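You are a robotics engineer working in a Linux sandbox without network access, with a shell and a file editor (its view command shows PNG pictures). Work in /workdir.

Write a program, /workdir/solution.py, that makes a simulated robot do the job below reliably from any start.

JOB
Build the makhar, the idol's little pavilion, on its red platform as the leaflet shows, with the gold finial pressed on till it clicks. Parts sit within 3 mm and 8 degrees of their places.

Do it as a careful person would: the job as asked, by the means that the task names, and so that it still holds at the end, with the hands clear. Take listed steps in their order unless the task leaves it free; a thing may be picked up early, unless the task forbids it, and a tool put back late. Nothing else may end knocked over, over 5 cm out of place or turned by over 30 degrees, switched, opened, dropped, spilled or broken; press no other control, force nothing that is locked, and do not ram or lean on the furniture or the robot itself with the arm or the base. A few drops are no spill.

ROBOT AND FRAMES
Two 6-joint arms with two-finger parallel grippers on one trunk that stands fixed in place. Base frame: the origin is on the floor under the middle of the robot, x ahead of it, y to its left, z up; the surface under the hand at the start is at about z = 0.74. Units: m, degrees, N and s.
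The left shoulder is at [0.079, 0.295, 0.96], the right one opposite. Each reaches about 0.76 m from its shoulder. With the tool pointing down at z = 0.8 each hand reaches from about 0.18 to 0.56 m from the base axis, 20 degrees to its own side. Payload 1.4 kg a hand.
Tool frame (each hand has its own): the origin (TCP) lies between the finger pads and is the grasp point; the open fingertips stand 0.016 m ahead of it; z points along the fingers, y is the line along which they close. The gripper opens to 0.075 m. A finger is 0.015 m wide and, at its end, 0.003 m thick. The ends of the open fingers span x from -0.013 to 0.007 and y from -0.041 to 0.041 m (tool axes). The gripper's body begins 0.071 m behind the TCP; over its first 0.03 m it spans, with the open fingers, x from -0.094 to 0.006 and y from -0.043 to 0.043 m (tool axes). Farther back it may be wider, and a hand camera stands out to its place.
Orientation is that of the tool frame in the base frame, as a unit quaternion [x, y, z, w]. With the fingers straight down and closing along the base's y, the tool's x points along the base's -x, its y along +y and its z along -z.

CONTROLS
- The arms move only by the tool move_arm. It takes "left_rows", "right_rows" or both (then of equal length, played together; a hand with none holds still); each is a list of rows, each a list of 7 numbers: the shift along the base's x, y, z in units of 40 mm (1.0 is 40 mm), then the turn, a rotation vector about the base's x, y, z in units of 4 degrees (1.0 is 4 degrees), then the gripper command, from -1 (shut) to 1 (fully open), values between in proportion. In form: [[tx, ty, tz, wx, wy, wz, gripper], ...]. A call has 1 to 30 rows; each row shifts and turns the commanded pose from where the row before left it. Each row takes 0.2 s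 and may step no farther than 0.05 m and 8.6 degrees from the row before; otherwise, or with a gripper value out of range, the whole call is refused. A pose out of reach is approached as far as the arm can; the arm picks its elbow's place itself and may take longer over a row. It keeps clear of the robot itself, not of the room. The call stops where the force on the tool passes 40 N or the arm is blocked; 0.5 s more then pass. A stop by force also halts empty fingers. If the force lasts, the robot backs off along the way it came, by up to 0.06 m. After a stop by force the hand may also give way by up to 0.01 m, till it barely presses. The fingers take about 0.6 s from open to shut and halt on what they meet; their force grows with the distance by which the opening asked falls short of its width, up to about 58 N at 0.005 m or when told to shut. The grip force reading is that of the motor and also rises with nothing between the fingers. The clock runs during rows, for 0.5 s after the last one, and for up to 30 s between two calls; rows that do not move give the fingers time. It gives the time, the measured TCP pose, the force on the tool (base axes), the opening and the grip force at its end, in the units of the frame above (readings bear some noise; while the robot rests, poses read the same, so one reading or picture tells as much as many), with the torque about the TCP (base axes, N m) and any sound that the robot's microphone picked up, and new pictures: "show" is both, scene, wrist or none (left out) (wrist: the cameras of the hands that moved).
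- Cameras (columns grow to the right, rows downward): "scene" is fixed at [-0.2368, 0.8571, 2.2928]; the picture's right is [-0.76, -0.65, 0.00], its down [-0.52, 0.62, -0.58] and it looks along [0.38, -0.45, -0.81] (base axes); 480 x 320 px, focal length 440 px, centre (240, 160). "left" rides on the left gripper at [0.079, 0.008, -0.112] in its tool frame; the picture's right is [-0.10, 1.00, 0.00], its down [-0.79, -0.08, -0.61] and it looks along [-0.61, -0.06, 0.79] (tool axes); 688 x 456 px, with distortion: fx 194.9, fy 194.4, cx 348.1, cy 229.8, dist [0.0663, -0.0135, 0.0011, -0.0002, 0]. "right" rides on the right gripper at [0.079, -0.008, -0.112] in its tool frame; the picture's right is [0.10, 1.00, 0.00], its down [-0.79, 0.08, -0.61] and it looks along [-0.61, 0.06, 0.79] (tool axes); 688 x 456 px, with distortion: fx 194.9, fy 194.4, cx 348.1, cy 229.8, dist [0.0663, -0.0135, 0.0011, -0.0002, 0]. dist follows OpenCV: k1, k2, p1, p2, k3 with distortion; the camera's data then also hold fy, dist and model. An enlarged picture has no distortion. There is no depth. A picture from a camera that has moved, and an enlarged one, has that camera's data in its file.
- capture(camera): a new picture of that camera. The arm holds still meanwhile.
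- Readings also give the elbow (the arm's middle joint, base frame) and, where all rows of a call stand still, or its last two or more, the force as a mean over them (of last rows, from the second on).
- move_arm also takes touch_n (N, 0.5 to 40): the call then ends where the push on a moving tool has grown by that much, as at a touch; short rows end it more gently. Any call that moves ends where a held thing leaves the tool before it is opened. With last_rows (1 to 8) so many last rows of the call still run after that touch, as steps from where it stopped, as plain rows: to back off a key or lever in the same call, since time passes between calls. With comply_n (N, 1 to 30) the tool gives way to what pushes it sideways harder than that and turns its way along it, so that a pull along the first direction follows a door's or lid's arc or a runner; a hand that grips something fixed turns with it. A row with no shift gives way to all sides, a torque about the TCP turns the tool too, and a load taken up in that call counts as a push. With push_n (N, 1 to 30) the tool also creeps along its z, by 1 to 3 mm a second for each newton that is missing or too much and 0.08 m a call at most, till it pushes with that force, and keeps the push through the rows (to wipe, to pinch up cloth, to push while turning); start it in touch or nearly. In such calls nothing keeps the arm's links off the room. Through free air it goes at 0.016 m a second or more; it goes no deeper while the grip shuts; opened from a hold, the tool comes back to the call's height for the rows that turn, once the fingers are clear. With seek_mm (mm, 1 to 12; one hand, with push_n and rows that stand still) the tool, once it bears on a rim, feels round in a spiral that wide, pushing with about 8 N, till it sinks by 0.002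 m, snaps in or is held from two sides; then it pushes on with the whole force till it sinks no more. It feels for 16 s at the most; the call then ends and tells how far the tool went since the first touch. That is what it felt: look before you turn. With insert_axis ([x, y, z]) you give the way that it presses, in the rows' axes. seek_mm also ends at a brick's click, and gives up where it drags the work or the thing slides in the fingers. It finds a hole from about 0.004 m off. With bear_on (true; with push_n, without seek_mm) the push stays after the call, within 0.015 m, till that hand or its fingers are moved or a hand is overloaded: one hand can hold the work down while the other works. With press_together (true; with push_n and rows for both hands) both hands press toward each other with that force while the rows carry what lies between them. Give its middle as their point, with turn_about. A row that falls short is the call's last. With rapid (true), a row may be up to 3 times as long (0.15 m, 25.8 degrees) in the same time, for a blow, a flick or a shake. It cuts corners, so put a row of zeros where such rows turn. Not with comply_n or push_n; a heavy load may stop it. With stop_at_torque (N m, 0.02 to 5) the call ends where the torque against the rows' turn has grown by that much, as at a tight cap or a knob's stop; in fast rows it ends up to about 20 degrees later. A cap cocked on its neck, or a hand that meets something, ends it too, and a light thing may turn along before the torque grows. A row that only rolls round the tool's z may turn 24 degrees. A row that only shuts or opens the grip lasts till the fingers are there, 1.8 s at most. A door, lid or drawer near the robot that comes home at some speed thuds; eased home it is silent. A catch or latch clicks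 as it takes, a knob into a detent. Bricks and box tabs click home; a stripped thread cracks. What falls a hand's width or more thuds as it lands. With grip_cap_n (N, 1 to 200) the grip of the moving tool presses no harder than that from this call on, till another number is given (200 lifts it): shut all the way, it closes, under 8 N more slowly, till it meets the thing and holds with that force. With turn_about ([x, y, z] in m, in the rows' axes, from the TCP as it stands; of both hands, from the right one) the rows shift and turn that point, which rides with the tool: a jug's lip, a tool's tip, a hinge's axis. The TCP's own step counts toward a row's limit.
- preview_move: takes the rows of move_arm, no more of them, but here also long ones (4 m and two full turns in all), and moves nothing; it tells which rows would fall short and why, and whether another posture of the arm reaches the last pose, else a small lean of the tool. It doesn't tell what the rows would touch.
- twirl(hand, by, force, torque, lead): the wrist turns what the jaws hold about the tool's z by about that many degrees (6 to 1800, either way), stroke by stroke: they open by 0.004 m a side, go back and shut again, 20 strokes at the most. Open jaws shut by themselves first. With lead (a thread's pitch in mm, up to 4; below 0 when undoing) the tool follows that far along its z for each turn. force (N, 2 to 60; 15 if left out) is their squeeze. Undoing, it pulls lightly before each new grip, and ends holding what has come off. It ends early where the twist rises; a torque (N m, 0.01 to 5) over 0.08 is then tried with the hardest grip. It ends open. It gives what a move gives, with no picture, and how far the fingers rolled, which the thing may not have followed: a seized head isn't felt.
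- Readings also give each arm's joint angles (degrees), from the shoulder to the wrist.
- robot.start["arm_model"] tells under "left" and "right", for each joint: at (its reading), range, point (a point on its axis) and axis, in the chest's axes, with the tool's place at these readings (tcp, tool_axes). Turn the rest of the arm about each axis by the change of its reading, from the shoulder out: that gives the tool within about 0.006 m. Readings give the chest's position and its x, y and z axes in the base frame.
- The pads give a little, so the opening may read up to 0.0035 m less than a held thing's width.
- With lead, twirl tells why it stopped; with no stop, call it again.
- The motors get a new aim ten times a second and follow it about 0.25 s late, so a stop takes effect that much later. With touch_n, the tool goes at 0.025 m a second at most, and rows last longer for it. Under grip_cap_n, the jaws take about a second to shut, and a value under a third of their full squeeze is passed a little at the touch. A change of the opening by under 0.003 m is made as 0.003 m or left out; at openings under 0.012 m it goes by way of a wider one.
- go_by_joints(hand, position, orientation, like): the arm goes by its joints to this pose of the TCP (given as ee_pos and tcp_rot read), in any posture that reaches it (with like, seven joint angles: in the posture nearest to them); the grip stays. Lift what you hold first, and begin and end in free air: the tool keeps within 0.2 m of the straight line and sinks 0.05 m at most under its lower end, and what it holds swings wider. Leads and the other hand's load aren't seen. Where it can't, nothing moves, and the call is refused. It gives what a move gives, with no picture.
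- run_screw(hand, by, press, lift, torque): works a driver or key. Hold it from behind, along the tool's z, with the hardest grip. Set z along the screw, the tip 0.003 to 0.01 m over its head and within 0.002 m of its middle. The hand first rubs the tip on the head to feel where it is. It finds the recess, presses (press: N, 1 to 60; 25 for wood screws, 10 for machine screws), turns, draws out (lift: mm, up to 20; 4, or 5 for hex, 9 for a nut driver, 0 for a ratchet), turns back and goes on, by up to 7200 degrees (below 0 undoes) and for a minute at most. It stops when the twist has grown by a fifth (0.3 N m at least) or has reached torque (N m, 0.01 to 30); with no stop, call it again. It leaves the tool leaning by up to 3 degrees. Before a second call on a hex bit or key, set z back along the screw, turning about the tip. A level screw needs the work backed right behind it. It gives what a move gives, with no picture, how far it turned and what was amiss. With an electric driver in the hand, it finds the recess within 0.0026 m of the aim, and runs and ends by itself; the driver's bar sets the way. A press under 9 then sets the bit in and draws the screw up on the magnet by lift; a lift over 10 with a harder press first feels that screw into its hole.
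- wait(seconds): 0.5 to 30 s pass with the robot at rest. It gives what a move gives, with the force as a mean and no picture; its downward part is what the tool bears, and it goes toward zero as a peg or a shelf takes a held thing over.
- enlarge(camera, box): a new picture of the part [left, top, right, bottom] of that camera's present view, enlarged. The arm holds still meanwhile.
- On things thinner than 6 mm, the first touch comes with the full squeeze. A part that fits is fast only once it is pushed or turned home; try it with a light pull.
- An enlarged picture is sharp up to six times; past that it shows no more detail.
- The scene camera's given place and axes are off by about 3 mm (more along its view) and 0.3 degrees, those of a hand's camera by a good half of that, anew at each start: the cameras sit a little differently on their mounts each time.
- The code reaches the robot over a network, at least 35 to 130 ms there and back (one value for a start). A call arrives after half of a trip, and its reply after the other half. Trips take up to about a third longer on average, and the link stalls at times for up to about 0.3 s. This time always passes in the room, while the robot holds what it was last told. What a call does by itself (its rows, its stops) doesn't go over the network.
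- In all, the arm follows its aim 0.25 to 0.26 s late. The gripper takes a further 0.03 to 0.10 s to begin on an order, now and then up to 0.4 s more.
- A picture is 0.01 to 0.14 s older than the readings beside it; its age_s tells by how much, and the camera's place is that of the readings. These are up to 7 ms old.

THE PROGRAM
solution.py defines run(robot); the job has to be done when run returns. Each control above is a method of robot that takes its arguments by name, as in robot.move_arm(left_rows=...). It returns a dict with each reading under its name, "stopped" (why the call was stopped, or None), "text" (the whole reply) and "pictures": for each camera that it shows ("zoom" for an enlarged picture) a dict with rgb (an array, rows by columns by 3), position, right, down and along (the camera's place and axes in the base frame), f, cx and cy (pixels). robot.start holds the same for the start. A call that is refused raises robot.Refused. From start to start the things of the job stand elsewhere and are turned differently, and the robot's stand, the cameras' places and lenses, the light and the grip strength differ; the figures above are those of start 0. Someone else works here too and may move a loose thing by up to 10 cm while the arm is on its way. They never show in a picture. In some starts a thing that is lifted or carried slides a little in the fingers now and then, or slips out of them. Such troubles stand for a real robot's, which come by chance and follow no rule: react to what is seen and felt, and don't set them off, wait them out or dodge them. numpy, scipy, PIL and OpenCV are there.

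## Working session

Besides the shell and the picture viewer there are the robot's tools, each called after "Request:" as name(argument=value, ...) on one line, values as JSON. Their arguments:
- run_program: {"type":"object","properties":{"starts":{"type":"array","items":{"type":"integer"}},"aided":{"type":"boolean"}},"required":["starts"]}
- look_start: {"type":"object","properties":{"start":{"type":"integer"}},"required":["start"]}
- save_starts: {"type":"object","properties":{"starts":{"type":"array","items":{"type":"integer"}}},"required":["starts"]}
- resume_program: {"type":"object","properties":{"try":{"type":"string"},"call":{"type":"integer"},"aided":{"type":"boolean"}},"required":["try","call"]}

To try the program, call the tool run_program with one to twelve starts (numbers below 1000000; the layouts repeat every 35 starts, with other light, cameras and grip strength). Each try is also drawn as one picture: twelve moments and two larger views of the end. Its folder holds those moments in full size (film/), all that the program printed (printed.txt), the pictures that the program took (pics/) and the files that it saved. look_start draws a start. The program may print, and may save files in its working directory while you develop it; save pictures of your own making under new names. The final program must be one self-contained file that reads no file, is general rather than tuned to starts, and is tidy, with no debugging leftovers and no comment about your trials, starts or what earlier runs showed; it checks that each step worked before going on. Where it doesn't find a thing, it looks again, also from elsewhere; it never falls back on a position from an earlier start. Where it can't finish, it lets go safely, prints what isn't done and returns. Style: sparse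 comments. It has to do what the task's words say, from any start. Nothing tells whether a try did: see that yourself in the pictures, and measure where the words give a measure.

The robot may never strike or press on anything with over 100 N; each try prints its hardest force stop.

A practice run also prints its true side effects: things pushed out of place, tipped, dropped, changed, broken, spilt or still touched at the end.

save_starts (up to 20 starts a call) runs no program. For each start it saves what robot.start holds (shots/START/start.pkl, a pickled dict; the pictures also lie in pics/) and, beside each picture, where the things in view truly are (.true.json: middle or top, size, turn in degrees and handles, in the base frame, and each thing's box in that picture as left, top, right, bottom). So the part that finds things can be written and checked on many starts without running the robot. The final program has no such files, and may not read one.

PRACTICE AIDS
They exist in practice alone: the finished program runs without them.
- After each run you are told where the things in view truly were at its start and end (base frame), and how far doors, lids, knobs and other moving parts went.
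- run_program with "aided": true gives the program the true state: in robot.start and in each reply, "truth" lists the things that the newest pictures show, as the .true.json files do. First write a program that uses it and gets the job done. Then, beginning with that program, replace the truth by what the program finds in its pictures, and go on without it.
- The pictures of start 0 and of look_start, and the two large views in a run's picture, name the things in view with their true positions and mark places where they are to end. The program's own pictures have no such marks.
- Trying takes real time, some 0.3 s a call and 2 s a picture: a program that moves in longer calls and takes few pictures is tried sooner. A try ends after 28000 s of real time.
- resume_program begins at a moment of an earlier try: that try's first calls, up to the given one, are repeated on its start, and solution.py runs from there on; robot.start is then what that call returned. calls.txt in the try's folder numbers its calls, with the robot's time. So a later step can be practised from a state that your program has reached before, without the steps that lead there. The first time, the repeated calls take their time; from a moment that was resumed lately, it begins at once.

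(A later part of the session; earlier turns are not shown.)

```bash
cd /workdir && sed -n 260,475p src/job.py
```

```text
    def press(self, goal):
        """Takes a new hold of the finial and presses it down, harder and harder, till it clicks."""
        hand = self.take_hold(goal, pressing=True)
        self.checkpoint("press", hand)  # dev
        try:
            for force in range(6, 34, 3):
                self.arms.bear(hand, self.tool_for(goal), force)
                if self.clicked or self.arms.miss(hand, self.tool_for(goal))[0] > 0.008:
                    break
            for force in (0.5 * force, 2):
                self.arms.bear(hand, self.tool_for(goal), force)
        finally:
            note("CLICK", self.clicked)  # dev
            self.let_go(hand, self.platform)
        self.verify(hand, goal.part, goal)

    def straighten(self, goal):
        """Stands a panel upright that leans in its slot."""
        self.eyes.confirm(self.eyes.approach(goal.part, 50), [self.platform, goal.part])
        for _ in range(2):
            note("LEAN", offset(goal.part.shape, goal.part.T, self.seat(goal)))  # dev
            if offset(goal.part.shape, goal.part.T, self.seat(goal))[1] < 2.4:
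                return
            hand = self.take_hold(goal)
            try:
                self.watch(hand, [self.platform, goal.part])
                self.arms.settle(hand, self.tool_for(goal), (0.7, 3), touching=True)
            finally:
                self.let_go(hand, self.platform)
            self.verify(hand, goal.part, goal)

    def make_room(self):
        """Slides the bare platform a few centimetres by its peg, if a part couldn't be reached otherwise."""
        platform, arms = self.platform, self.arms
        leg = self.planner.towing(self.goals, platform)
        note("REHEARSE", [(g.name[:3], round(float(c), 1)) for g, c in self.planner.now.items() if c > 2], leg and leg[1].T[:3, 3] - platform.T[:3, 3])  # dev
        if leg is None:
            return
        hand = self.world.hands[leg[0].hand]
        try:
            self.pick(platform, leg[0])
            target = shifted(hand.T, (leg[1].T - platform.T)[:3, 3] * [1, 1, 0])
            for force in range(2, 10):
                way = (target - hand.T)[:3, 3] * [1, 1, 0]
                if way @ unit((leg[1].T - leg[0].T)[:3, 3]) > 0.002:
                    arms.bear(hand, target, force, way=unit(way))
        finally:
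            if hand.load:
                self.let_go(hand)
            level = pose([*platform.T[:2, 3], TABLE], yaw=np.arctan2(platform.T[1, 0], platform.T[0, 0]))
            self.world.put(platform, level, loose([5, 5, 0.2], [0.1, 0.1, 4]))
        self.eyes.look(hand, platform)
        self.eyes.look(self.eyes.approach(platform), platform)

    def roll_clear(self, name):
        """Rolls parts that lie too close to an edge for a finger away from it, between the open fingertips."""
        for part in [b for b in self.world.named(name) if b.parent is None and not b.misses]:
            move = self.planner.rolling(part)
            if move:
                hand = self.world.hands[move.hand]
                hand.jaw = move.opening
                hand.shunned.append(move.tool)
                note("ROLL", name, hand.name, self.planner.roomier(part) / MM, move.tool[:3, 3], move.tool[:3, 2], (move.T - part.T)[2, 3] / MM)  # dev
                self.arms.go(hand, drawn_back(move.tool), move.tool)
                before = part.centre
                if self.eyes.look(hand, part) and norm(part.centre - before) < 0.009:
                    self.arms.slide(hand, shifted(move.tool, part.centre - before))
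                    self.arms.settle(hand, shifted(move.tool, part.centre - before), (2, 1.5), tries=3)
                    shift = self.planner.roomier(part)
                    self.arms.slide(hand, shifted(move.tool, part.centre - before + shift + 0.0035 * unit(shift)), touching=True)
                    self.world.put(part, shifted(part.T, shift), loose([4, 4, 1], [5, 5, 15]))
                    self.back_off(hand, part, move.opening)
                    self.eyes.inspect(part)

    def checkpoint(self, *words):  # dev
        pass  # dev

    def advance(self, goal, patience):
        """Takes the next step towards filling a goal."""
        target = self.planner.target(goal, self.platform.T)
        hand = next((h for h in self.hands if h.load), None)
        if hand:
            part, move = hand.load, self.planner.from_hand(hand, target, patience)
        else:
            parts = [b for b in self.world.named(goal.name) if not b.placed and not b.misses]
            parts = [b for b in parts if self.platform in self.world.under(b.centre)] or parts
            plans = [(*self.planner.from_rest(part, target), part) for part in parts]
            _, move, part = min(plans, key=lambda plan: plan[0], default=(0, None, None))
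            note("PLAN", goal.name, [round(float(p[0]), 1) for p in plans])  # dev
        if move is None:
            if not hand:
                self.roll_clear(goal.name)
            raise Trouble(f"no {goal.name} can be brought to its place")
        try:
            if not hand:
                self.pick(part, move)
            elif move.site.kind == "air":
                self.arms.go(hand, move.site.giver[1])
                self.pick(part, move)
            elif move.site.kind == "table":
                self.put_down(hand, move)
            else:
                self.insert(hand, goal, move)
        except Trouble:
            self.world.hands[move.hand].shunned.append(move.tool)
            raise

    def recover(self, name):
        """Brings what is known up to date after a step has failed."""
        world = self.world
        for hand in filter(self.arms.dropped, self.hands):
            part, hand.load = hand.load, None
            fall = part.centre[2] - world.ground(part.centre, part) - 0.02
            world.put(part, shifted(part.T, -fall * UP), loose(5, 5))
            part.misses, part.views = 1, []
        for hand in self.hands:
            hand.astray |= abs(hand.drag).max() > rad(1.5)
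        for body in world.named("platform", name):
            if (body.misses or body.hits < 2) and not body.doubtful and not body.placed:
                self.eyes.look(self.eyes.approach(body), body)
        self.eyes.take_stock("platform", name)

    def attempt(self, name, action, *arguments):
        try:
            action(*arguments)
        except Trouble as trouble:
            note("TROUBLE", trouble)  # dev
            self.recover(name)

    def fill(self, goal):
        if goal.part is None: self.checkpoint(goal.name)  # dev
        for hand in self.hands:
            hand.shunned = []
        for k in range(12):
            self.planner.ease = 0.003 * ramp(k, 1, 7)
            if goal.part is None:
                self.attempt(goal.name, self.advance, goal, 0.4 * k)
            elif goal.proud and not self.clicked:
                self.attempt(goal.name, self.press, goal)
            else:
                return
        raise Trouble(f"the {goal.name} " + ("didn't click" if goal.part else "couldn't be put in place"))

    def build(self):
        if not self.world.bodies: self.eyes.take_stock(*KIT)  # dev
        # final: self.eyes.take_stock(*KIT)
        order, racked = [step[0] for step in STEPS], [place[0] for place in RACK_PLACES]
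        self.goals.sort(key=lambda g: (order.index(g.name), (self.platform.T @ g.local)[:2, 3] @ [-1, -0.3 if g.name in racked else 0.3]))
        if not self.goals[0].part: self.checkpoint("room"); self.attempt("platform", self.make_room)  # dev
        # final: self.attempt("platform", self.make_room)
        self.attempt("finial", self.roll_clear, "finial")
        for name in order:
            if all(g.part for g in self.goals_for(name)) and name != "finial": continue  # dev
            for goal in self.goals_for(name):
                self.fill(goal)
            for panel in self.goals_for("back panel") * (name in ("back panel", "pillar")):
                self.attempt(panel.name, self.straighten, panel)
                self.fill(panel)
        for goal in self.astray():
            if goal.name not in ("corner dome", "finial"):
                raise Trouble(f"the {goal.name} no longer sits right")
            self.recover(goal.name)
            self.fill(goal)
        self.fill(self.goals[-1])

    def astray(self):
        """Looks the finished pavilion over. Returns the goals whose parts are no longer in place."""
        doubted = self.goals
        for elevation in (30, 15, 40):
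            if doubted:
                hand = self.eyes.approach(doubted[len(doubted) // 2].part, elevation, 0.27)
                self.eyes.look(hand, self.platform)
                for goal in doubted:
                    self.eyes.look(hand, goal.part)
                doubted = [goal for goal in doubted if not self.sits(goal.part, goal)]
                note("FINAL", [(g.name, g.part.misses, offset(g.part.shape, g.part.T, self.seat(g))) for g in doubted])  # dev
        for goal in doubted:
            goal.part.placed, goal.part = False, None
        return doubted

    def set_down(self, hand):
        """Lets the held part down just where it is."""
        start = hand.T
        height = (carry(self.arms.on_tool(hand), start) @ [0, 0, 1, -1]).min() - TABLE
        with suppress(Trouble):
            self.lower(hand, lambda above: shifted(start, (above - height) * UP), height)
        self.let_go(hand)

    def leave(self):
        """Puts down what is still held and takes the hands away."""
        self.planner.ease = 0.003
        for last in (False, False, False, True):
            for hand in self.hands:
                hand.load = None if self.arms.dropped(hand) else hand.load
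                with suppress(Trouble):
                    move = hand.load and not last and self.planner.aside(hand)
                    if move:
                        hand.shunned.append(move.tool)
                        self.put_down(hand, move)
                    elif hand.load:
                        self.eyes.visit(hand, self.arms.rest_pose(hand))
                        self.set_down(hand)
                    self.arms.park(hand)

    def run(self):
        try:
            self.build()
        except Exception as trouble:
            print(f"Not finished: {trouble}. Not in place: {[goal.name for goal in self.goals if not goal.part]}")
            import traceback; note("GAVE UP" if isinstance(trouble, Trouble) else "CRASH " + traceback.format_exc())  # dev
        self.leave()


def run(robot):
    Builder(robot).run()
```

```bash
cd /workdir && cat src/plans.py
```

```text
from eyes import *
from copy import deepcopy

# the leaflet's steps: part, its places on the platform, height, heading, how deep it goes on
STEPS = [("seat", [PEG_AT], DECK, 0, 10), ("railing", [(-78, 0), (78, 0)], DECK - 12, 90, 12), ("back panel", [(0, 55)], DECK - 12, 0, 12),
         ("pillar", POSTS, DECK, 0, 16.8), ("beam", [(-78, 0), (78, 0)], 178, 90, 45), ("arch", [(0, 55), (0, -55)], 190, 0, 33),
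         ("roof", [(0, 0)], 202, 0, 21), ("corner dome", POSTS, 208, 0, 15), ("orange dome", [(0, 0)], 228, 0, 58),
         ("green dome", [(0, 0)], 252, 0, 34), ("finial", [(0, 0)], 274, 0, 12)]


class Goal:
    def __init__(self, name, at, z, yaw, depth):
        self.name, self.local, self.depth = name, pose(np.r_[at, z] * MM, yaw=rad(yaw)), depth * MM
        self.part, self.slack = None, 0.7 if name in ("railing", "back panel") else 1.0
        self.proud = 0.004 * (name == "finial")  # so far it may stand above its place until it is pressed


class Planner:
    """Chooses hands and grasps, with a stop on the table or a handover where one grasp won't do."""

    def __init__(self, world):
        self.world, self.ease = world, 0.0

    def rated(self, site, shape, grasps, ease=0.0):
        return site.rate(shape, grasps, list(self.world.hands.values()), self.ease + ease)

    def target(self, goal, platform):
        return Site("goal", platform @ goal.local, goal.depth + 0.015)

    def clearings(self, part):
        """A few level, empty spots to put a part down on."""
        front = max(b.T[0, 3] for b in self.world.named("rack", "board")) - 0.2
        spots = np.stack(grid(np.arange(front + part.shape.radius, 0.56, 0.015), np.arange(-0.6, 0.6, 0.015), 0), 1)
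        room = np.full(len(spots), 0.08)
        for body in self.world.bodies:
            local = apply(inv(body.T), spots + body.centre[2] * UP)
            outside = np.maximum(body.shape.lo - local, local - body.shape.hi)
            if body is not part:
                room = np.minimum(room, (abs(outside[:, :2].max(1)) + 0.015 if body.name == "board" else outside.max(1)) - part.shape.radius)
        found = {(norm(spots[:, :2] - [0.36, y], axis=1) - 2 * room + (room < 0.022)).argmin() for y in (0, 0.14, -0.14)}
        return [spots[k] + self.world.ground(spots[k], part) * UP for k in found if room[k] > 0.022]

    def stops(self, part):
        sites, shape = [], part.shape
        for spot in self.clearings(part):
            for k, T in enumerate(shape.rests):
                feet = apply(T, shape.corners)
                steady = np.ptp(feet[feet[:, 2] < 0.3 * MM], axis=0)[:2].min() > apply(T, shape.middle)[2]
                if steady or shape.round and k == len(shape.rests) - 1:
                    for yaw in np.arange(0, 360 if k else 360 / len(symmetries(shape)), 45):
                        sites.append(Site("table", pose(spot, yaw=rad(yaw)) @ T, 0.03, 2 if steady else 4))
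        return sites

    def handovers(self, part, grasps, holds, things):
        """Sites at which the other hand can take a part from one of the holds (cost, hand, grasp, width, pick)."""
        sites = []
        for cost, hand, grasp, width, pick in holds:
            side = np.sign(hand.base[1])
            x, z, yaw, lean, roll = grid((0.3, 0.38, 0.46), (0.92, 1.02, 1.12), (-20, -50, -80), (20, 50, 85), (-80, -40, 0, 40, 80))
            tools = tool_pose((0, 0, 0), side * rad(yaw), rad(lean)) @ turn(UP, roll)
            tools = shifted(tools, np.stack([x, 0 * x, z], 1) - tools[:, :3, :3] @ apply(inv(grasp), part.shape.centre))
            q = joints(hand.root, np.stack([tools, shifted(tools, -FAR * tools[:, :3, 2])], 1))
            effort, seen = strain(q).mean(1), set()
            on_tool = np.vstack([tool_balls(min(width + 0.013, OPEN)), carry(part_balls(part.shape), inv(grasp))])
            for k in np.argsort(effort):
                kind = yaw[k], lean[k], roll[k]
                if effort[k] < 1 and kind not in seen and len(seen) < 60 / len(holds) and gaps(arm_balls(hand.root, q[k], on_tool), things).min() > 0.03:
                    seen.add(kind)
                    site = Site("air", tools[k] @ inv(grasp), 0, cost + effort[k] + 2.5)
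                    site.hands, site.giver = [self.world.other(hand).name], (pick, tools[k])
                    site.others = arm_balls(hand.root, q[k], on_tool[:len(TOOL)]).reshape(-1, 4) + [0, 0, 0, 0.004]
                    sites.append(self.rated(site, part.shape, grasps))
        return sites

    def onward(self, part, sources, target, things, best=(np.inf, [])):
        """The cheapest chain from some sites to the target, with up to two stops on the table."""
        best, stops = min(best, cheapest_chain([sources, [target]], things, best[0]), key=lambda found: found[0]), []
        for count in (1, 2):
            if best[0] > min(site.extra for site in sources) + 3.5 * count:
                stops = stops or [self.rated(site, part.shape, target.grasps) for site in self.stops(part)]
                best = min(best, cheapest_chain([sources] + [stops] * count + [[target]], things, best[0]), key=lambda found: found[0])
        return best

    def from_rest(self, part, target):
        """The cost of bringing a lying or standing part to the target, and the first grasp."""
        things, grasps = self.world.things(part), grasps_of(part.shape)
        self.rated(target, part.shape, grasps)
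        rise = target.rise if norm(part.T[:3, 3] - target.T[:3, 3]) < target.rise else 0.03
        skews = [0, -12, 12, -24, 24] if not part.parent or part.T[2, 2] < 0.98 else [0, -8, 8] if part.name in ("arch", "beam") else [0]
        cost, first = np.inf, None
        for ways in ([(0, 0, 0.013)], [(abs(skew) / 8 + extra, skew, gape) for skew in skews for extra, gape in ((0, 0.013), (1, 0.007))]):
            sources = [self.rated(Site("rest", part.T, rise, *way), part.shape, grasps) for way in ways]
            sources = [site for site in sources if self.holds(site, things, 1)]
            if not sources:
                continue
            cost, legs = self.onward(part, sources, target, things)
            self.legs = legs  # dev
            first = legs[0][0] if legs else None
            holds = [hold for site in sources for hold in self.holds(site, things)] if cost > 4 and part.shape.radius > 0.035 else []
            if holds:
                airs = self.handovers(part, grasps, sorted(holds, key=lambda hold: hold[0])[:6], things)
                cost, legs = self.onward(part, airs, target, things, (cost, [])) if airs else (cost, [])
                first = legs[0][0].site.giver[0] if legs else first
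                self.legs = legs or self.legs  # dev
            if first:
                break
        return cost, first

    def roomier(self, part):
        """The sideways shift that takes a small lying part clear of what it lies against."""
        if part.name not in ("finial", "corner dome") or abs(part.T[2, 2]) > 0.7:
            return np.zeros(3)
        things, balls = self.world.things(part, *self.world.under(part.centre)), carry(part_balls(part.shape), part.T)
        shifts = np.outer(sorted(np.arange(-7, 8) * 0.002, key=abs), unit(np.cross(part.T[:3, 2], UP)))
        room = np.minimum(gaps(balls + np.pad(shifts, ((0, 0), (0, 1)))[:, None], things, floor=0).min(1), 0.012)
        return shifts[room.argmax() if room[0] < min(0.007, room.max() - 0.003) else 0]

    def rolling(self, part):
        """A high, loose hold of a part that can be kept while it is rolled clear."""
        shift, grasps = self.roomier(part), grasps_of(part.shape)
        for lift in (0.004, 0.007, 0.01, 0.013) if shift.any() else ():
            sites = [[self.rated(Site("table", shifted(part.T, lift * UP + d), 0, gape=0.007), part.shape, grasps)] for d in (0, shift)]
            for take, _ in cheapest_chain(sites, self.world.things(part))[1]:
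                return take
        return None

    def regrip(self, part, pressing):
        """A way to take hold of a seated part. For pressing, the wrist should be nearly over it."""
        site = self.rated(Site("rest", shifted(part.T, -0.003 * pressing * UP), 0), part.shape, grasps_of(part.shape))
        h, g, s = np.nonzero(site.cost < np.inf)
        tools = site.tools(g, s)
        site.cost[h, g, s] += 25 * pressing * norm((tools[:, :3, :3] @ [CRANK, 0, HAND + WRIST])[:, :2], axis=1)
        return next((hold[-1] for hold in self.holds(site, self.world.things(part))), None)

    def holds(self, site, things, count=6):
        """A few good and unlike ways to pick a part up."""
        found, extra = [], np.tile(site.grasps.costs, (2, 1))
        while len(found) < count:
            total = site.cost.min(2) + extra
            h, g = np.unravel_index(total.argmin(), total.shape)
            if total[h, g] == np.inf:
                break
            if site.settle(h, g, extra[h], things):
                pick, tools = Move(site, h, g), site.grasps.tools
                found.append((total[h, g] + site.extra, self.world.hands[pick.hand], tools[g], pick.width, pick))
                extra[h, norm((tools - tools[g]) * [1, 1, 1, 30], axis=(1, 2)) < 0.9] = np.inf
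        return found

    def leaving(self, hand, site):
        """The cost of leaving the held part at a site, and the move for it."""
        part, h = hand.load, HANDS.index(hand.name)
        site = self.rated(site.for_hand(hand.name), part.shape, Grasps([inv(part.local)], [None], [hand.width + MM], [0]), 0.002)
        while site.cost.min() < np.inf and not site.settle(h, 0, np.zeros(1), self.world.things(part)):
            pass
        return site.cost.min(), Move(site, h, 0)

    def aside(self, hand):
        """A move that lays the held part down: in a steady pose, or else just as it hangs."""
        part, anyhow = hand.load, []
        balls = np.vstack([tool_balls(hand.width), carry(part_balls(part.shape), part.local)])
        for spot, lean in [(spot, lean) for spot in self.clearings(part) for lean in range(-30, 60, 15)]:
            tool = tool_pose(spot, np.arctan2(*(spot - hand.base)[1::-1]), rad(lean))
            middle, lowest = apply(tool @ part.local, part.shape.centre), (carry(balls, tool) @ [0, 0, 1, -1]).min()
            anyhow.append(Site("table", shifted(tool @ part.local, spot - [*middle[:2], lowest - MM]), 0.03, 10 + 300 * (middle[2] - lowest)))
        ways = [(cost + site.extra, move) for site in self.stops(part) + anyhow for cost, move in [self.leaving(hand, site)] if cost < np.inf]
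        return min(ways, key=lambda way: way[0], default=(0, None))[1]

    def from_hand(self, hand, target, patience):
        """What to do with a held part: a move that leaves it somewhere, or one by which the other hand takes it."""
        cost, move = self.leaving(hand, target)
        if cost < 3.5 + patience:
            return move
        part = hand.load
        things, grasps, sources = self.world.things(part), grasps_of(part.shape), []
        for site in self.stops(part):
            effort, site.giver = self.leaving(hand, site)
            if effort < np.inf:
                site.extra += effort
                sources.append(self.rated(site, part.shape, grasps))
        if part.shape.radius > 0.035:
            sources += self.handovers(part, grasps, [(0, hand, inv(part.local), hand.width, None)], things)
        legs = self.onward(part, sources, self.rated(target, part.shape, grasps), things, (cost - patience, []))[1] if sources else []
        if legs:
            return legs[0][0] if legs[0][0].site.kind == "air" else legs[0][0].site.giver
        return move if cost < np.inf else self.aside(hand)

    def rehearse(self, goals, T, wanted):
        """What the wanted goals would cost if all were filled in order with the platform at T, and the arms a little shorter."""
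        world, costs = deepcopy(self.world, {id(shape): shape for shape in SHAPES.values()}), {}
        world.named("platform")[0].local = T
        for hand in world.hands.values():
            hand.base = hand.base - 0.012 * X
        for goal in goals:
            for part in sorted([b for b in world.named(goal.name) if not b.placed], key=lambda b: b.T[2, 2] < 0.98)[:1]:
                if goal in wanted:
                    part.local = shifted(part.local, Planner(world).roomier(part))
                    costs[goal] = min(Planner(world).from_rest(part, self.target(goal, T))[0] - 4 * (part.T[2, 2] < 0.98), 20)
                part.parent, part.local, part.placed = None, T @ goal.local, True
        return costs

    def towing(self, goals, platform):
        """If some part is hard to reach, the two moves that slide the platform to a better place near by."""
        now, things = self.rehearse(goals, platform.T, goals), self.world.things(platform)
        hard, options = [goal for goal in now if now[goal] > 6.5], []
        self.now = now  # dev
        balls, grasps = carry(part_balls(platform.shape), platform.T), grasps_of(platform.shape)
        need = np.minimum(gaps(balls, things, floor=0) - MM, 0.006)
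        for way in spokes(12) if hard else ():
            free = np.cumprod([(gaps(balls + np.r_[d * way, 0], things, floor=0) > need).all() for d in np.arange(1, 11) * 0.004]).sum()
            if free > 2:
                T = shifted(platform.T, 0.004 * free * way)
                options.append((sum(self.rehearse(goals, T, hard).values()), T))
        self.options = options  # dev
        for cost, T in sorted(options, key=lambda option: option[0])[:3]:
            if cost < sum(map(now.get, hard)) - 3 and sum(self.rehearse(goals, T, goals).values()) < sum(now.values()) - 3:
                for leg in cheapest_chain([[self.rated(Site("table", at, 0), platform.shape, grasps)] for at in (platform.T, T)], things)[1]:
                    return leg
        return None
```

```bash
cd /workdir && cat src/arms.py
```

```text
from reach import *


class Trouble(Exception):
    pass


def note(*words):  # dev
    print(note.calls + keep.shots, *words, file=note.file, flush=True)  # dev
note.file, note.calls = open("/dev/null", "w"), 0  # dev
def keep(picture, fit):  # dev
    if not keep.folder: return ""  # dev
    from draw import overlay  # dev
    keep.n += 1  # dev
    cv2.imwrite(f"{keep.folder}/{keep.n}.jpg", overlay(picture, [fit])[..., ::-1])  # dev
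    keep.log.append((keep.n, picture.number, picture.T, picture.f, picture.c, fit.T, fit.quality, fit.shape.name))  # dev
    return f"#{keep.n}"  # dev
keep.folder, keep.n, keep.log, keep.shots = None, 0, [], 0  # dev


class Arms:
    """Moves the arms. Joints stick, more so under weight, so each one's command has to lead it."""

    SLACK = rad([0, -0.18, -0.08, 0, 0, 0])
    STICK, STICK_BY_LOAD = rad([0.27, 0.15, 0.25, 0.55, 0.55, 0.39]), rad([0, 0.73, 0.35, 0.24, 0.2, 0])
    STIFFNESS = np.array([80, 80, 80, 10, 10, 10])

    def __init__(self, robot, world):
        self.robot, self.world = robot, world
        self.random = np.random.default_rng(0)
        self.reply, self.heard = robot.start, ""
        world.take(robot.start)
        for hand in world.hands.values():
            hand.aim, hand.astray, hand.jaw, hand.drag, hand.steps = hand.read, False, OPEN, np.zeros(6), 0

    def angles(self, hand):
        return joints(hand.base, hand.read, stretch=True)

    def lead(self, hand):
        return joints(hand.base, hand.aim, stretch=True) - self.angles(hand)

    def usual_lead(self, hand, q, way):
        return self.SLACK + (self.STICK + self.STICK_BY_LOAD * abs(hand.levers(q)[1])) * way / (abs(way) + rad(0.05))

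    def call(self, control, **arguments):
        try:
            note.calls += 1  # dev
            return getattr(self.robot, control)(**arguments)
        except self.robot.Refused as refusal:
            raise Trouble(f"a move was refused: {refusal}")

    def take(self, hand, reply, aim):
        self.reply, self.heard = reply, self.heard + str(reply.get("heard", ""))
        if "heard" in reply or "reach" in reply["text"] or reply["stopped"]: note("TEXT", reply["stopped"], [l for l in reply["text"].split("\n") if not l.startswith(("left_", "right_", "chest", "time", "left joints", "right joints", "stopped"))])  # dev
        self.world.take(reply)
        hand.aim = aim
        if reply["stopped"] or "out of reach" in reply["text"]:
            for each in self.world.hands.values() if reply["stopped"] else [hand]:
                each.aim, each.astray = each.read, True
            raise Trouble(reply["stopped"] or f"the {hand.name} arm fell short")
        for each in filter(self.dropped, self.world.hands.values()):
            raise Trouble(f"the {each.load.name} slipped out")

    def dropped(self, hand):
        return hand.load is not None and hand.width < 0.003

    def play(self, hand, aims):
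        """Commands a list of tool poses, one row each."""
        for first in range(0, len(aims), 30):
            poses = [hand.aim] + aims[first:first + 30]
            steps = [difference(a, a[:3, 3], b) for a, b in zip(poses, poses[1:])]
            rows = {hand.name + "_rows": [np.r_[d[:3] / 0.04, deg(d[3:]) / 4, 2 * hand.jaw / OPEN - 1].tolist() for d in steps]}
            if len(aims) > 5 and "short" in self.call("preview_move", **rows)["text"]:
                note("PREVIEW", self.robot.preview_move(**rows)["text"][:200]); note.calls += 1  # dev
                raise Trouble(f"the {hand.name} arm would fall short")
            self.take(hand, self.call("move_arm", **rows), poses[-1])

    def regain(self, hand):
        """After a move that was cut short, makes the commanded pose known again."""
        hand.astray, hand.drag, T = False, np.zeros(6), hand.read
        self.take(hand, self.call("go_by_joints", hand=hand.name, position=T[:3, 3].tolist(), like=list(self.reply[hand.name + "_joint angles"]),
                                  orientation=Rotation.from_matrix(T[:3, :3]).as_quat().tolist()), T)

    def rows(self, hand, corners, pace):
        """Poses along straight lines in joint space, at most `pace` metres apart."""
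        poses = []
        for a, b in zip(corners, corners[1:]):
            fine = forward(hand.base, np.linspace(a, b, 9))
            shift = norm(np.diff(fine[:, :3, 3], axis=0), axis=1).max()
            angle = norm(rotvec(fine[1:, :3, :3] @ fine[:-1, :3, :3].transpose(0, 2, 1)), axis=1).max()
            n = 1 + int(8 * max(shift / pace, angle / rad(7.5)))
            poses += list(forward(hand.base, np.linspace(a, b, n + 1)[1:]))
        return poses

    def grip(self, hand, opening):
        hand.jaw = opening
        self.play(hand, [hand.aim] * 2)

    def step(self, hand, T, touching=False):
        """One short move towards the true tool pose T. In free air, what it misses by is learnt as drag."""
        q, lead = self.angles(hand), self.lead(hand)
        d = hand.joints_for(T) - q
        ahead = self.usual_lead(hand, q, d) + hand.drag
        self.play(hand, self.rows(hand, [q + lead, q + ahead + 0.15 * d], 0.03) + self.rows(hand, [q + ahead + 0.15 * d, q + ahead + d], 0.008))
        if not touching:
            hand.steps += 1
            blur = np.linalg.pinv(hand.levers(q)[0])[:, :3] * MM / rad(1)
            surprise = np.linalg.solve(np.eye(6) + blur @ blur.T, self.lead(hand) - ahead)
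            hand.drag = np.clip(hand.drag + max(0.25, 0.6 / hand.steps) * surprise, -rad(2.5), rad(2.5))
        note("STEP", hand.name, int(touching), *np.r_[deg(q), deg(lead), deg(ahead), deg(d), deg(self.angles(hand) - q)].round(3), "|", difference(T, T[:3, 3], hand.T) * np.repeat([1000, 57.3], 3))  # dev

    def miss(self, hand, T, points=((0, 0, 0),)):
        """How far points in the tool's frame are from where T puts them: across and up."""
        d = apply(hand.T, points) - apply(T, points)
        return np.array([norm(d[:, :2], axis=1).max(), abs(d[:, 2]).max()])

    def settle(self, hand, T, within, points=((0, 0, 0),), tries=5, touching=False):
        """Steps until the miss is within so many mm, asking a little less each time."""
        for attempt in range(tries):
            if (self.miss(hand, T, points) < np.array(within) * MM * (1 + 0.15 * attempt)).all():
                break
            self.step(hand, T, touching)

    def slide(self, hand, T, touching=False):
        """Goes along a straight line to T, correcting after each stride."""
        start = hand.T
        d = difference(start, start[:3, 3], T)
        n = 1 + int(norm(d[:3]) / (0.017 if touching else 0.027))
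        for k in range(1, n + 1):
            self.step(hand, moved(start, start[:3, 3], d * k / n), touching)

    def bear(self, hand, T, force, stir=0.0, way=-UP):
        """Aims so far beyond the tool pose T that the held part presses on with a force, stirring it sideways."""
        q, arm = hand.joints_for(T), T[:3, :3] @ hand.load.local[:3, 3]
        forces = stir * np.vstack([spokes(5), spokes(5)[::-1], 0 * UP])[0 if stir else -1:] + force * way
        give = np.hstack([forces, np.cross(arm, forces)]) @ hand.levers(q)[0] / self.STIFFNESS
        aims = np.clip(q + self.SLACK + hand.drag + give, LOW, HIGH)
        self.play(hand, self.rows(hand, [self.angles(hand) + self.lead(hand), *aims], 0.014))
        note("BEAR", hand.name, force, difference(T, T[:3, 3], hand.T) * np.repeat([1000, 57.3], 3), self.reply[hand.name + "_ft_force"], "w %.1f" % (hand.width / MM))  # dev

    def relax(self, hand):
        q = self.angles(hand)
        self.play(hand, self.rows(hand, [q + self.lead(hand), q + self.SLACK], 0.02))

    def on_tool(self, hand):
        balls = tool_balls(hand.width)
        return balls if hand.load is None else np.vstack([balls, carry(part_balls(hand.load.shape), hand.load.local)])

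    def balls(self, hand, T=None):
        return arm_balls(hand.root, joints(hand.root, hand.T if T is None else T, stretch=True), self.on_tool(hand))

    def route(self, hand):
        return Route(hand.root, self.on_tool(hand), self.world.things(hand.load), self.balls(self.world.other(hand)))

    def stand_off(self, hand, T, part):
        """How far to keep back from the tool pose T: clear of the part that is held there, if there is room."""
        distances = np.arange(8) * 0.01
        tools = shifted(T, -distances[:, None] * T[:3, 2])
        q = joints(hand.root, tools, stretch=True)
        gap = self.route(hand).gaps(q)[0][:, 2 * len(FINGER):].min(1)
        near = gaps(carry(tool_balls(0.0), tools), [(part.shape, part.T)], floor=0).min(1) < 0.024
        farther = (distances <= FAR) | near & (gap > 0.008) & (strain(q) < np.inf)
        return distances[np.cumprod(farther & (gap >= min(gap[0], 0))).sum() - 1]

    def roomy(self, hand, T, part, opening):
        """An opening of the fingers at T that is wider than the given one, as far as there is room."""
        openings = np.minimum(opening + np.array([0, 0.008, 0.016]), OPEN)
        tools = shifted(T, -np.linspace(0, FAR, 3)[:, None, None] * T[:3, 2])
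        gap = gaps(carry(tool_balls(openings), tools), self.world.things(part), self.balls(self.world.other(hand))).min(0)
        return openings[np.cumprod((gap > np.minimum(gap[0] - 0.3 * MM, 0.008)).all(1)).sum() - 1]

    def travel(self, hand, T):
        """Goes to T by a way that keeps clear of everything known."""
        ends = joints(hand.root, np.array([hand.T, T]), stretch=True)
        route = self.route(hand)
        for route.care in (1, 0.7, 0.5, 0.35, 0.25):
            path = route.find(*ends, self.random, round(120 / route.care))
            if path:
                break
        else:
            raise Trouble(f"no free way for the {hand.name} arm")
        corners = [self.angles(hand) + self.lead(hand)]
        for a, b in zip(path, path[1:]):
            corners += [hand.joints_for(forward(hand.root, q)) for q in np.linspace(a, b, 2 + int(abs(b - a).max() / rad(30)))[1:]]
        last = corners[-1] - corners[-2]
        corners[-1] = corners[-1] + self.usual_lead(hand, corners[-1], 0.1 * last) + hand.drag * (hand.load is not None)
        corners.insert(-1, corners[-1] - 0.2 * last)
        hand.drag, hand.steps = hand.drag * (0.3 if hand.load is None else 0.8), 0
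        self.play(hand, self.rows(hand, corners[:-1], 0.03 * route.care) + self.rows(hand, corners[-2:], 0.012))
        note("TRAVEL", hand.name, len(path), T[:3, 3], difference(T, T[:3, 3], hand.T) * np.repeat([1000, 57.3], 3), "care", route.care)  # dev
        if hand.astray:
            self.regain(hand)

    def rest_pose(self, hand):
        side = np.sign(hand.base[1])
        return tool_pose([0.26, side * 0.44, 1.03], side * rad(20), rad(10))

    def park(self, hand):
        if norm(self.rest_pose(hand)[:3, 3] - hand.T[:3, 3]) > 0.03:
            self.travel(hand, self.rest_pose(hand))

    def go(self, hand, T, *later):
        """Travels to T, after moving the other arm away if it is in the way there or at later poses."""
        other = self.world.other(hand)
        if other.load is None:
            if gaps(self.balls(hand, np.array([T, *later])), [], self.balls(other), floor=0).min() < 0.035:
                self.park(other)
            elif self.route(hand).find(*joints(hand.root, np.array([hand.T, T]), stretch=True), self.random, 16) is None:
                self.park(other)
        self.travel(hand, T)
```

```bash
cd /workdir && cat src/eyes.py
```

```text
from arms import *
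from contextlib import suppress

# tool position, heading and lean of the left hand; the right hand's are mirrored
TOUR = [(0.30, 0.28, 1.02, 0, 15), (0.29, 0.09, 1.0, -10, 20), (0.42, 0.14, 1.03, -45, 30), (0.46, 0.34, 1.04, 15, 30),
        (0.36, 0.50, 1.0, 50, 5), (0.27, 0.36, 0.98, -40, -5)]
WIDE = np.array([[70, 0], [618, 363]])
KIT = {"platform": 1, "roof": 1, "rack": 1, "board": 1, "leaflet": 1, "back panel": 1, "arch": 2, "pillar": 4, "beam": 2,
       "railing": 2, "seat": 1, "orange dome": 1, "green dome": 1, "corner dome": 4, "finial": 1}
YELLOWS = ("seat", "corner dome", "finial")
FAMILY = [RED, ORANGE, YELLOW, YELLOW, GREEN, CREAM, WOOD, HOLE, BLACK]
CUBE = box(1, 1, (-1, 1))


def on_table(points):
    return (points[..., 0] > 0.16) & (points[..., 0] < 0.86) & (abs(points[..., 1]) < 0.85)


def white_balance(picture):
    """Gains that give the table top its usual colour."""
    u = np.stack(grid(np.arange(0, picture.size[0], 4), np.arange(0, picture.size[1] // 2, 4)), 1)
    spots = picture.on_plane(u, TABLE)
    u = u[on_table(spots) & (spots[:, 0] > 0.3)]
    c = picture.rgb[u[:, 1], u[:, 0]] + 1.0
    c = c[(c.max(1) < 248) & (c.min(1) > 0.62 * c.max(1))]
    if len(c) < 100:
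        return np.ones(3)
    c = c[c[:, 2] > 0.6 * np.percentile(c[:, 2], 90)]
    gains = np.clip([1.04, 1, 0.89] / np.median(c / c[:, 1:2], 0), 0.85, 1.18)
    return gains / gains.min()


@lru_cache(None)
def postures(name):
    """Many easy tool poses over the table."""
    q = np.random.default_rng(1).uniform(LOW, HIGH, (60000, 6)) * [0.75, 0.7, 1, 1, 0.6, 0.85]
    T = forward(BASE[name], q[strain(q) < 0.7])
    return T[(abs(T[:, 2, 3] - 1.02) < 0.2) & (T[:, 0, 3] > 0.18) & (T[:, 2, 2] < 0.2) & (T[:, 0, 2] > -0.5)]


class Eyes:
    def __init__(self, arms):
        self.arms, self.robot, self.world = arms, arms.robot, arms.world
        self.recent, self.moment = [], None
        for hand in self.world.hands.values():
            hand.lens = self.robot.start["pictures"][hand.name]
            hand.mount, hand.mount_known = inv(hand.read) @ camera_pose(hand.lens), False
            hand.finder = Picture(hand.lens, hand.camera)
            hand.gains = white_balance(hand.finder)

    def tour(self, hand):
        side = np.sign(hand.base[1])
        return [tool_pose([x, side * y, z], side * rad(yaw), rad(lean)) for x, y, z, yaw, lean in TOUR]

    def frame(self, hand, points):
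        """The box round some points in the hand camera's own, distorted picture."""
        p, lens = apply(inv(hand.camera), points), hand.lens
        xy = np.clip(p[:, :2] / np.maximum(p[:, 2:], 0.01), -1.7, 1.7)
        r2 = np.minimum((xy ** 2).sum(1, keepdims=True), 3.5)
        u = lens["f"] * xy * (1 + lens["dist"][0] * r2 + lens["dist"][1] * r2 ** 2) + [lens["cx"], lens["cy"]]
        return np.clip([u.min(0) - 3, u.max(0) + 3], 0, hand.finder.size)

    def shoot(self, hand, need):
        """An enlarged picture that covers the box `need`; one that was taken since the last move may serve."""
        if self.moment is not self.arms.reply:
            self.recent, self.moment = [], self.arms.reply
        size = hand.finder.size
        half = size / 2 * max(1 / 6, *(need[1] - need[0]) / size)
        for taker, (lo, hi), picture in self.recent:
            if taker is hand and (lo <= need[0]).all() and (hi >= need[1]).all() and hi[0] - lo[0] < 3 * half[0]:
                picture.T = hand.camera
                return picture
        middle = np.clip(need.mean(0), half, size - half)
        cut = np.array([np.floor(middle - half), np.ceil(middle + half)]).clip(0, size)
        reply = self.robot.enlarge(camera=hand.name, box=[int(v) for v in cut.ravel()])
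        picture = Picture(reply["pictures"]["zoom"], hand.camera, hand.gains)
        picture.number = keep.shots, hand.gains; keep.shots += 1  # dev
        self.recent = [(hand, cut, picture)] + self.recent[:5]
        return picture

    def check_mount(self, hand):
        """Corrects the camera's place on the hand by where it sees the fingertips."""
        if not hand.mount_known and hand.width > OPEN - 0.4 * MM:
            picture = self.shoot(hand, self.frame(hand, apply(hand.T, box(20, 58, (-20, 26), (-5, 0)) * MM)))
            picture.T = hand.mount
            fit = picture.fit(JAWS, np.eye(4), np.diag(loose(2.5, 0.03)), [])
            note("MOUNT", hand.name, round(fit.quality, 2), fit.T[:3, 3] / MM)  # dev
            if fit.quality > 0.75:
                hand.mount, hand.mount_known = inv(fit.T) @ hand.mount, True

    def sees(self, hand, body):
        """The points of a body's outline that are in view, and their share of the whole."""
        eye = hand.camera[:3, 3]
        points = apply(body.T, body.shape.edges(apply(inv(body.T), eye))[:, :3])
        points = points[::1 + len(points) // 60]
        hand.finder.T = hand.camera
        u = hand.finder.project(points)[0]
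        seen = (abs(u - hand.finder.c) < 0.45 * hand.finder.size).all(1)
        seen &= first_hit(eye, unit(points - eye), self.world.screens(hand, body.centre, body))[0] > norm(points - eye, axis=1) - 0.003
        return points[seen], seen.mean()

    def viewpoint(self, hand, bodies, elevation, unlike, distance=0.2, keep_off=None):
        """A tool pose that shows some bodies well, from another side than the places `unlike`."""
        target, now = np.mean([b.centre for b in bodies], 0), hand.T
        tools = np.concatenate([[now], postures(hand.name)])
        cameras = tools @ hand.mount
        to = target - cameras[:, :3, 3]
        x, y, z = np.einsum("nij,ni->jn", cameras[:, :3, :3], unit(to))
        reach = distance + 0.7 * max(b.shape.radius for b in bodies)
        cost = (np.log(norm(to, axis=1) / reach) / 0.5) ** 2 + 1.5 * x ** 2 + 3 * (y + 0.3) ** 2 + 9 * (z < 0.6)
        cost += ((deg(np.arcsin(-unit(to)[:, 2])) - elevation) / 28) ** 2 + sum(1.5 * (unit(to) @ unit(target - p)) ** 2 for p in unlike)
        q, route = joints(hand.root, tools, stretch=True), self.arms.route(hand)
        cost[1:] += 0.3 + 1.2 * route.length(q[1:], q[0])
        route.others = route.others if keep_off is None else keep_off.reshape(-1, 4)
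        order = np.argsort(cost)[:150]
        best = np.inf, None
        for k in order[route.gaps(q[order])[0].min(1) > 0.03]:
            if cost[k] < best[0]:
                hand.T = tools[k]
                best = min(best, (cost[k] + 5 * np.mean([(1 - self.sees(hand, b)[1]) ** 2 for b in bodies]), k))
        hand.T = now
        return best[0], None if best[1] is None else tools[best[1]]

    def visit(self, hand, T):
        """Takes a camera to a pose. If there's no way there, the view from where it got to has to do."""
        hand.jaw = hand.jaw if hand.load else OPEN
        with suppress(Trouble):
            if T is not None and norm(T - hand.T) > 0.01:
                self.arms.go(hand, T)

    def approach(self, body, elevation=55, distance=0.2):
        """Brings the camera of a free hand to where it shows a body well, from a new side."""
        free = [hand for hand in self.world.hands.values() if not hand.load]
        views = [(*self.viewpoint(hand, [body], elevation, body.views[-3:], distance), hand) for hand in free]
        _, T, hand = min(views, key=lambda view: view[0])
        self.visit(hand, T)
        body.views.append(hand.camera[:3, 3])
        return hand

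    def look(self, hand, body):
        """Measures a body. Returns whether it is there; None if it's out of view."""
        points, share = self.sees(hand, body)
        if share < 0.2 or len(points) < 4:
            return None
        if body.name == "back panel" and isinstance(body.parent, Body):
            self.world.loosen(body, loose(0.1, [3, 0, 0]), body.T)  # it rocks in its slot
        margin = 3 * np.sqrt(np.diag(self.world.spread(body, hand))[:3]) + 0.004
        picture = self.shoot(hand, self.frame(hand, (points[:, None] + margin * CUBE).reshape(-1, 3)))
        before = body.T, hand.T  # dev
        fit = self.world.track(picture, hand, body)
        fit.shape = body.shape  # dev
        note("LOOK", hand.name, body.name, "share %.2f n %d q %.2f s %.0f" % (share, fit.count, fit.quality, fit.surprise), difference(before[0], apply(before[0], body.shape.centre), fit.T) * np.repeat([1000, 57.3], 3), getattr(fit, "shaken", "") if fit.good else "MISS", keep(picture, fit))  # dev
        if not fit.good and (share < 0.45 or fit.count < 30 or norm(body.centre - picture.T[:3, 3]) > 0.55):
            return None
        body.misses += not fit.good
        return fit.good or (None if fit.quality > 0.4 and body.hits > 1 else False)

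    def blobs(self, hand, paint, level):
        """Where on a level lie patches of a paint that no known thing explains, and their areas."""
        picture = self.shoot(hand, WIDE)
        mask = (cv2.blur(PAINTS[paint, colour_index(picture.rgb)], (3, 3)) > (0.8 if paint == WOOD else 0.45)).astype(np.uint8)
        u = np.argwhere(mask)[:, ::-1]
        spots = picture.on_plane(u, level + 0.012)
        stray = ~on_table(spots) if level == TABLE else norm(spots - self.world.named("roof")[0].T[:3, 3], axis=1) > 0.13
        mask[u[stray, 1], u[stray, 0]] = 0
        for shape, T in self.world.things(*[b for b in self.world.bodies if b.doubtful]):
            for solid in shape.solids:
                corners, z = picture.project(apply(T, solid.points))
                if z.min() > 0.01 and (FAMILY[solid.paint] == paint or solid.paint == CREAM and paint in (YELLOW, RED)):
                    hull = cv2.convexHull(np.rint(corners).astype(np.int32))
                    cv2.polylines(cv2.fillConvexPoly(mask, hull, 0), [hull], True, 0, 3)
        mask = cv2.morphologyEx(mask, cv2.MORPH_CLOSE, np.ones((3, 3)))
        mask = cv2.morphologyEx(mask, cv2.MORPH_OPEN, np.ones((3, 3)))
        count, labels = cv2.connectedComponents(mask)
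        found = []
        for k in range(1, count):
            u = np.argwhere(labels == k)[:, ::-1]
            spots = picture.on_plane(u, level + 0.012)
            spot = np.average(spots, 0, picture.project(spots)[1] ** 3)
            ray = spot - picture.T[:3, 3]
            found.append((spot, len(u) * (ray @ picture.T[:3, 2]) ** 3 / norm(ray) / picture.f ** 2))
        return sorted(found, key=lambda blob: -blob[1])

    def trials(self, hand, spot, shape):
        """Fits of a shape in its resting poses on the ray to `spot`."""
        eye, fixed = hand.camera[:3, 3], shape.name in FIXTURES

        def along(height):
            return eye + (spot - eye) * (height - eye[2]) / (spot[2] - eye[2])

        grounds = [TABLE if fixed else self.world.ground(along(spot[2] + 0.008) + 0.6 * shape.radius * out) for out in spokes(5)]
        grounds += [TABLE + 0.012] * 5 * (not fixed and not self.world.named("board" if spot[1] > 0 else "rack"))
        ground, uneven, poses = np.mean(grounds), np.ptp(grounds) > 0.003 or shape.name == "arch", []
        for k, T in enumerate(shape.rests):
            yaws = np.arange(0, 360 if k else 360 / len(symmetries(shape)), 20 if shape.radius < 0.03 else 10 if k else 7.5)
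            yaws = {"rack": [0], "board": [0], "leaflet": [-98, -90, -82]}.get(shape.name, yaws)
            poses.append(pose(along(ground + apply(T, shape.middle)[2]) * [1, 1, 0] + ground * UP, yaw=rad(yaws)) @ T)
        corners = np.vstack([apply(T, shape.middle + 1.35 * (shape.corners - shape.middle)) for T in np.vstack(poses)])
        picture = self.shoot(hand, self.frame(hand, corners))
        k = int(np.log2(max(shape.radius * picture.f / picture.project(spot)[1] / 13, 1)))
        exact = fixed and shape.name != "leaflet"
        variances = loose(0.2, [0.1, 0.1, 6]) if exact else loose(5, 9) if uneven else loose(1, [2, 2, 9])
        variances[:2] = max(0.015, shape.radius / 6) ** 2
        prior = np.linalg.inv(np.diag(variances) + self.world.spread(hand, None, spot))
        rough = [sorted((picture.sweep(shape, T, k) for T in group), key=lambda found: -found[0])[:3] for group in poses]
        passes = [(j, 9) for j in range(max(k - 2, 1), -1, -1)] + [(0, 5)]
        screens = self.world.screens(hand, spot, *[b for b in self.world.bodies if b.doubtful or b.parent and fixed])
        starts = [T for group in rough for rank, (score, T) in enumerate(group) if score >= (0.85 if rank else 0.5) * max(g[0][0] for g in rough)]
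        tilts = [0 * UP] + list(rad(13) * spokes(6)) * (uneven and not shape.round)
        for T, tilt in [(T, tilt) for T in starts for tilt in tilts]:
            fit = picture.refine(shape, T, prior, np.r_[0, 0, 0, tilt], screens, passes)
            fit.quality *= fit.count > 0.6 * len(picture.outline(shape, fit.T, [], 3)[0])
            if shape.name == "seat" and abs(fit.T[2, 2]) > 0.7:
                fit.quality *= picture.speckled(apply(fit.T, shape.centre) + 0.009 * UP, 0.016) == (fit.T[2, 2] > 0)
            fit.shape, fit.guess, fit.variances = shape, T, variances
            fit.picture = picture  # dev
            yield fit

    def fallen_pillars(self, hand, level):
        """Fits of a pillar that lies with its yellow bands on two unexplained patches."""
        shape, variances = SHAPES["pillar"], loose(8, 6)
        bands = [spot for spot, area in self.blobs(hand, YELLOW, level) if area < 7e-4][:10]
        for a, b in [(a, b) for a in bands for b in bands if 0.12 < norm(a - b) < 0.19]:
            a, b = (hand.camera[:3, 3] + (p - hand.camera[:3, 3]) * min(1, 0.1425 / norm(a - b)) for p in (a, b))
            T = pose(a, Rotation.align_vectors([b - a], [UP])[0].as_matrix()) @ pose(-0.0035 * UP)
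            T = shifted(T, 0.009 * unit(a + b - 2 * hand.camera[:3, 3]))
            picture = self.shoot(hand, self.frame(hand, np.vstack([p + 0.03 * CUBE for p in apply(T, [shape.lo, shape.hi])])))
            fit = picture.fit(shape, T, np.diag(variances), self.world.screens(hand, a, *[b for b in self.world.bodies if b.doubtful]))
            fit.shape, fit.guess, fit.variances = shape, T, variances
            fit.picture = picture  # dev
            yield fit

    def identify(self, hand, spot, shapes):
        return self.adopt(hand, [fit for shape in shapes for fit in self.trials(hand, spot, shape)])

    def adopt(self, hand, fits):
        """Adds the best of some fits to the known things, if it is good."""
        if not fits:
            return None
        fit = max(fits, key=lambda f: (f.quality - 0.45 - 0.003 * f.surprise + 0.05 * (f.T[2, 2] > 0.8)) * f.count)
        name, world = fit.shape.name, self.world
        note("IDENT", hand.name, fit.T[:3, 3].round(3), name, "n %d q %.2f s %.0f tilt %.0f" % (fit.count, fit.quality, fit.surprise, deg(np.arccos(min(1, fit.T[2, 2])))), {s.name: round(float(max(f.quality for f in fits if f.shape is s)), 2) for s in {f.shape for f in fits}}, keep(fit.picture, fit))  # dev
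        if fit.quality < 0.63 or fit.count < 30 or fit.surprise > 40 or not (fit.shape.round or name in self.missing()):
            return None
        body = world.add(name, fit.T if name == "leaflet" else fit.guess, fit.variances)
        if name != "leaflet":
            world.sighted(body, hand, fit)
        for old in sorted([b for b in world.bodies if b.doubtful], key=lambda b: norm(b.centre - body.centre)):
            same = FAMILY[old.shape.paint] == FAMILY[body.shape.paint] and norm(old.centre - body.centre) < 0.02
            if same or old.name == name and len(world.named(name)) > KIT[name]:
                world.forget(old, body)
        if name == "rack":
            parts = [world.add(part, body.T @ pose(np.array([x, y, z]) * MM, yaw=rad(yaw)), loose([1.5, 1.5, 0.5], 0.7), body)
                     for part, x, y, z, yaw in RACK_PLACES]
            self.confirm(hand, parts)
            if sum(b.hits - 2 * b.misses for b in parts) < 2:
                for wrong in set(parts + [body]) & set(world.bodies):
                    world.forget(wrong)
        return body

    def missing(self):
        return [name for name, count in KIT.items() if sum(not b.doubtful for b in self.world.named(name)) < count]

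    def confirm(self, hand, bodies):
        """Measures some bodies, and forgets those that are mostly missed."""
        for body in sorted(bodies, key=lambda b: list(KIT).index(b.name)):
            bears = body.placed or any(b.parent is body for b in self.world.bodies)
            if body.name != "leaflet" and self.look(hand, body) is False and body.misses > max(2 * body.hits - 2, 1) and not bears:
                note("FORGET", body.name)  # dev
                self.world.forget(body)

    def search(self, hand, level=TABLE):
        """Looks for the missing things in what this hand's camera shows now."""
        if "pillar" in self.missing() and self.world.named("rack"):
            self.adopt(hand, list(self.fallen_pillars(hand, level)))
        for turn_, paint in enumerate((RED, WOOD, RED, ORANGE, GREEN, YELLOW)):
            names = [name for name in KIT if FAMILY[SHAPES[name].paint] == paint and (turn_ or name == "platform")]
            for spot, area in self.blobs(hand, paint, level)[:9] if set(names) & set(self.missing()) else ():
                barred = ["rack" if spot[1] > 0 else "board"] + [name for name in FIXTURES if name not in self.missing()]
                barred += [place[0] for place in RACK_PLACES if not self.world.named("rack")]
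                shapes = [SHAPES[name] for name in names if 0.25 < area / SHAPES[name].area < 2.6 and name not in barred]
                if any(s.name in self.missing() for s in shapes) and norm(spot - hand.camera[:3, 3]) < 0.66 + 8 * area:
                    self.identify(hand, spot, shapes)

    def survey(self, needed):
        """Tours the table with the free hands until each needed thing has been seen from two places."""
        for k in range(len(TOUR)):
            for hand in [hand for hand in self.world.hands.values() if not hand.load]:
                if k > (len(needed) > 2) and not needed & set(self.missing()) and all(b.hits > 1 or b.name == "leaflet" for b in self.world.bodies):
                    return
                self.visit(hand, self.tour(hand)[k])
                note("TOUR", hand.name, k, self.missing() if k else "")  # dev
                self.check_mount(hand)
                loose_ = [b for b in self.world.bodies if not b.placed and not isinstance(b.parent, Hand)]
                self.confirm(hand, [b for b in loose_ if b.hits < 3 or b.misses or b.name in ("platform", "roof", "rack")])
                self.search(hand)

    def inspect(self, body):
        """Tells from close by what a small yellow part is, and which way up."""
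        hand = self.approach(body)
        body.misses += 1
        found = self.identify(hand, body.centre, [SHAPES[name] for name in YELLOWS if (name == "seat") == (body.name == "seat")])
        if found:
            found.views, found.hits = body.views, body.hits + 1
        else:
            body.misses -= 1
            self.confirm(hand, [body])

    def take_stock(self, *needed):
        """Searches until the needed things are found: first where they were last, then all over the table."""
        world, needed = self.world, set(needed)
        for again in range(3):
            for body in [b for b in world.bodies if b.doubtful] * 2:
                if body in world.bodies and body.doubtful:
                    hand = self.approach(body, 65, 0.32)
                    self.confirm(hand, {body, *world.named("platform")})
                    self.search(hand)
            for roof in world.named("roof"):
                if roof.placed and needed & set(self.missing()):
                    self.search(self.approach(roof, 35), roof.T[2, 3] + 0.006)
            if needed & set(self.missing()):
                self.survey(needed)
            unsure = again and set(YELLOWS) & set(self.missing())
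            for body in sorted(world.named(*YELLOWS), key=lambda b: b.centre[1]):
                if body.parent is None and body in world.bodies and not body.doubtful and (unsure or not body.views):
                    self.inspect(body)
            if not needed & set(self.missing()):
                return
```

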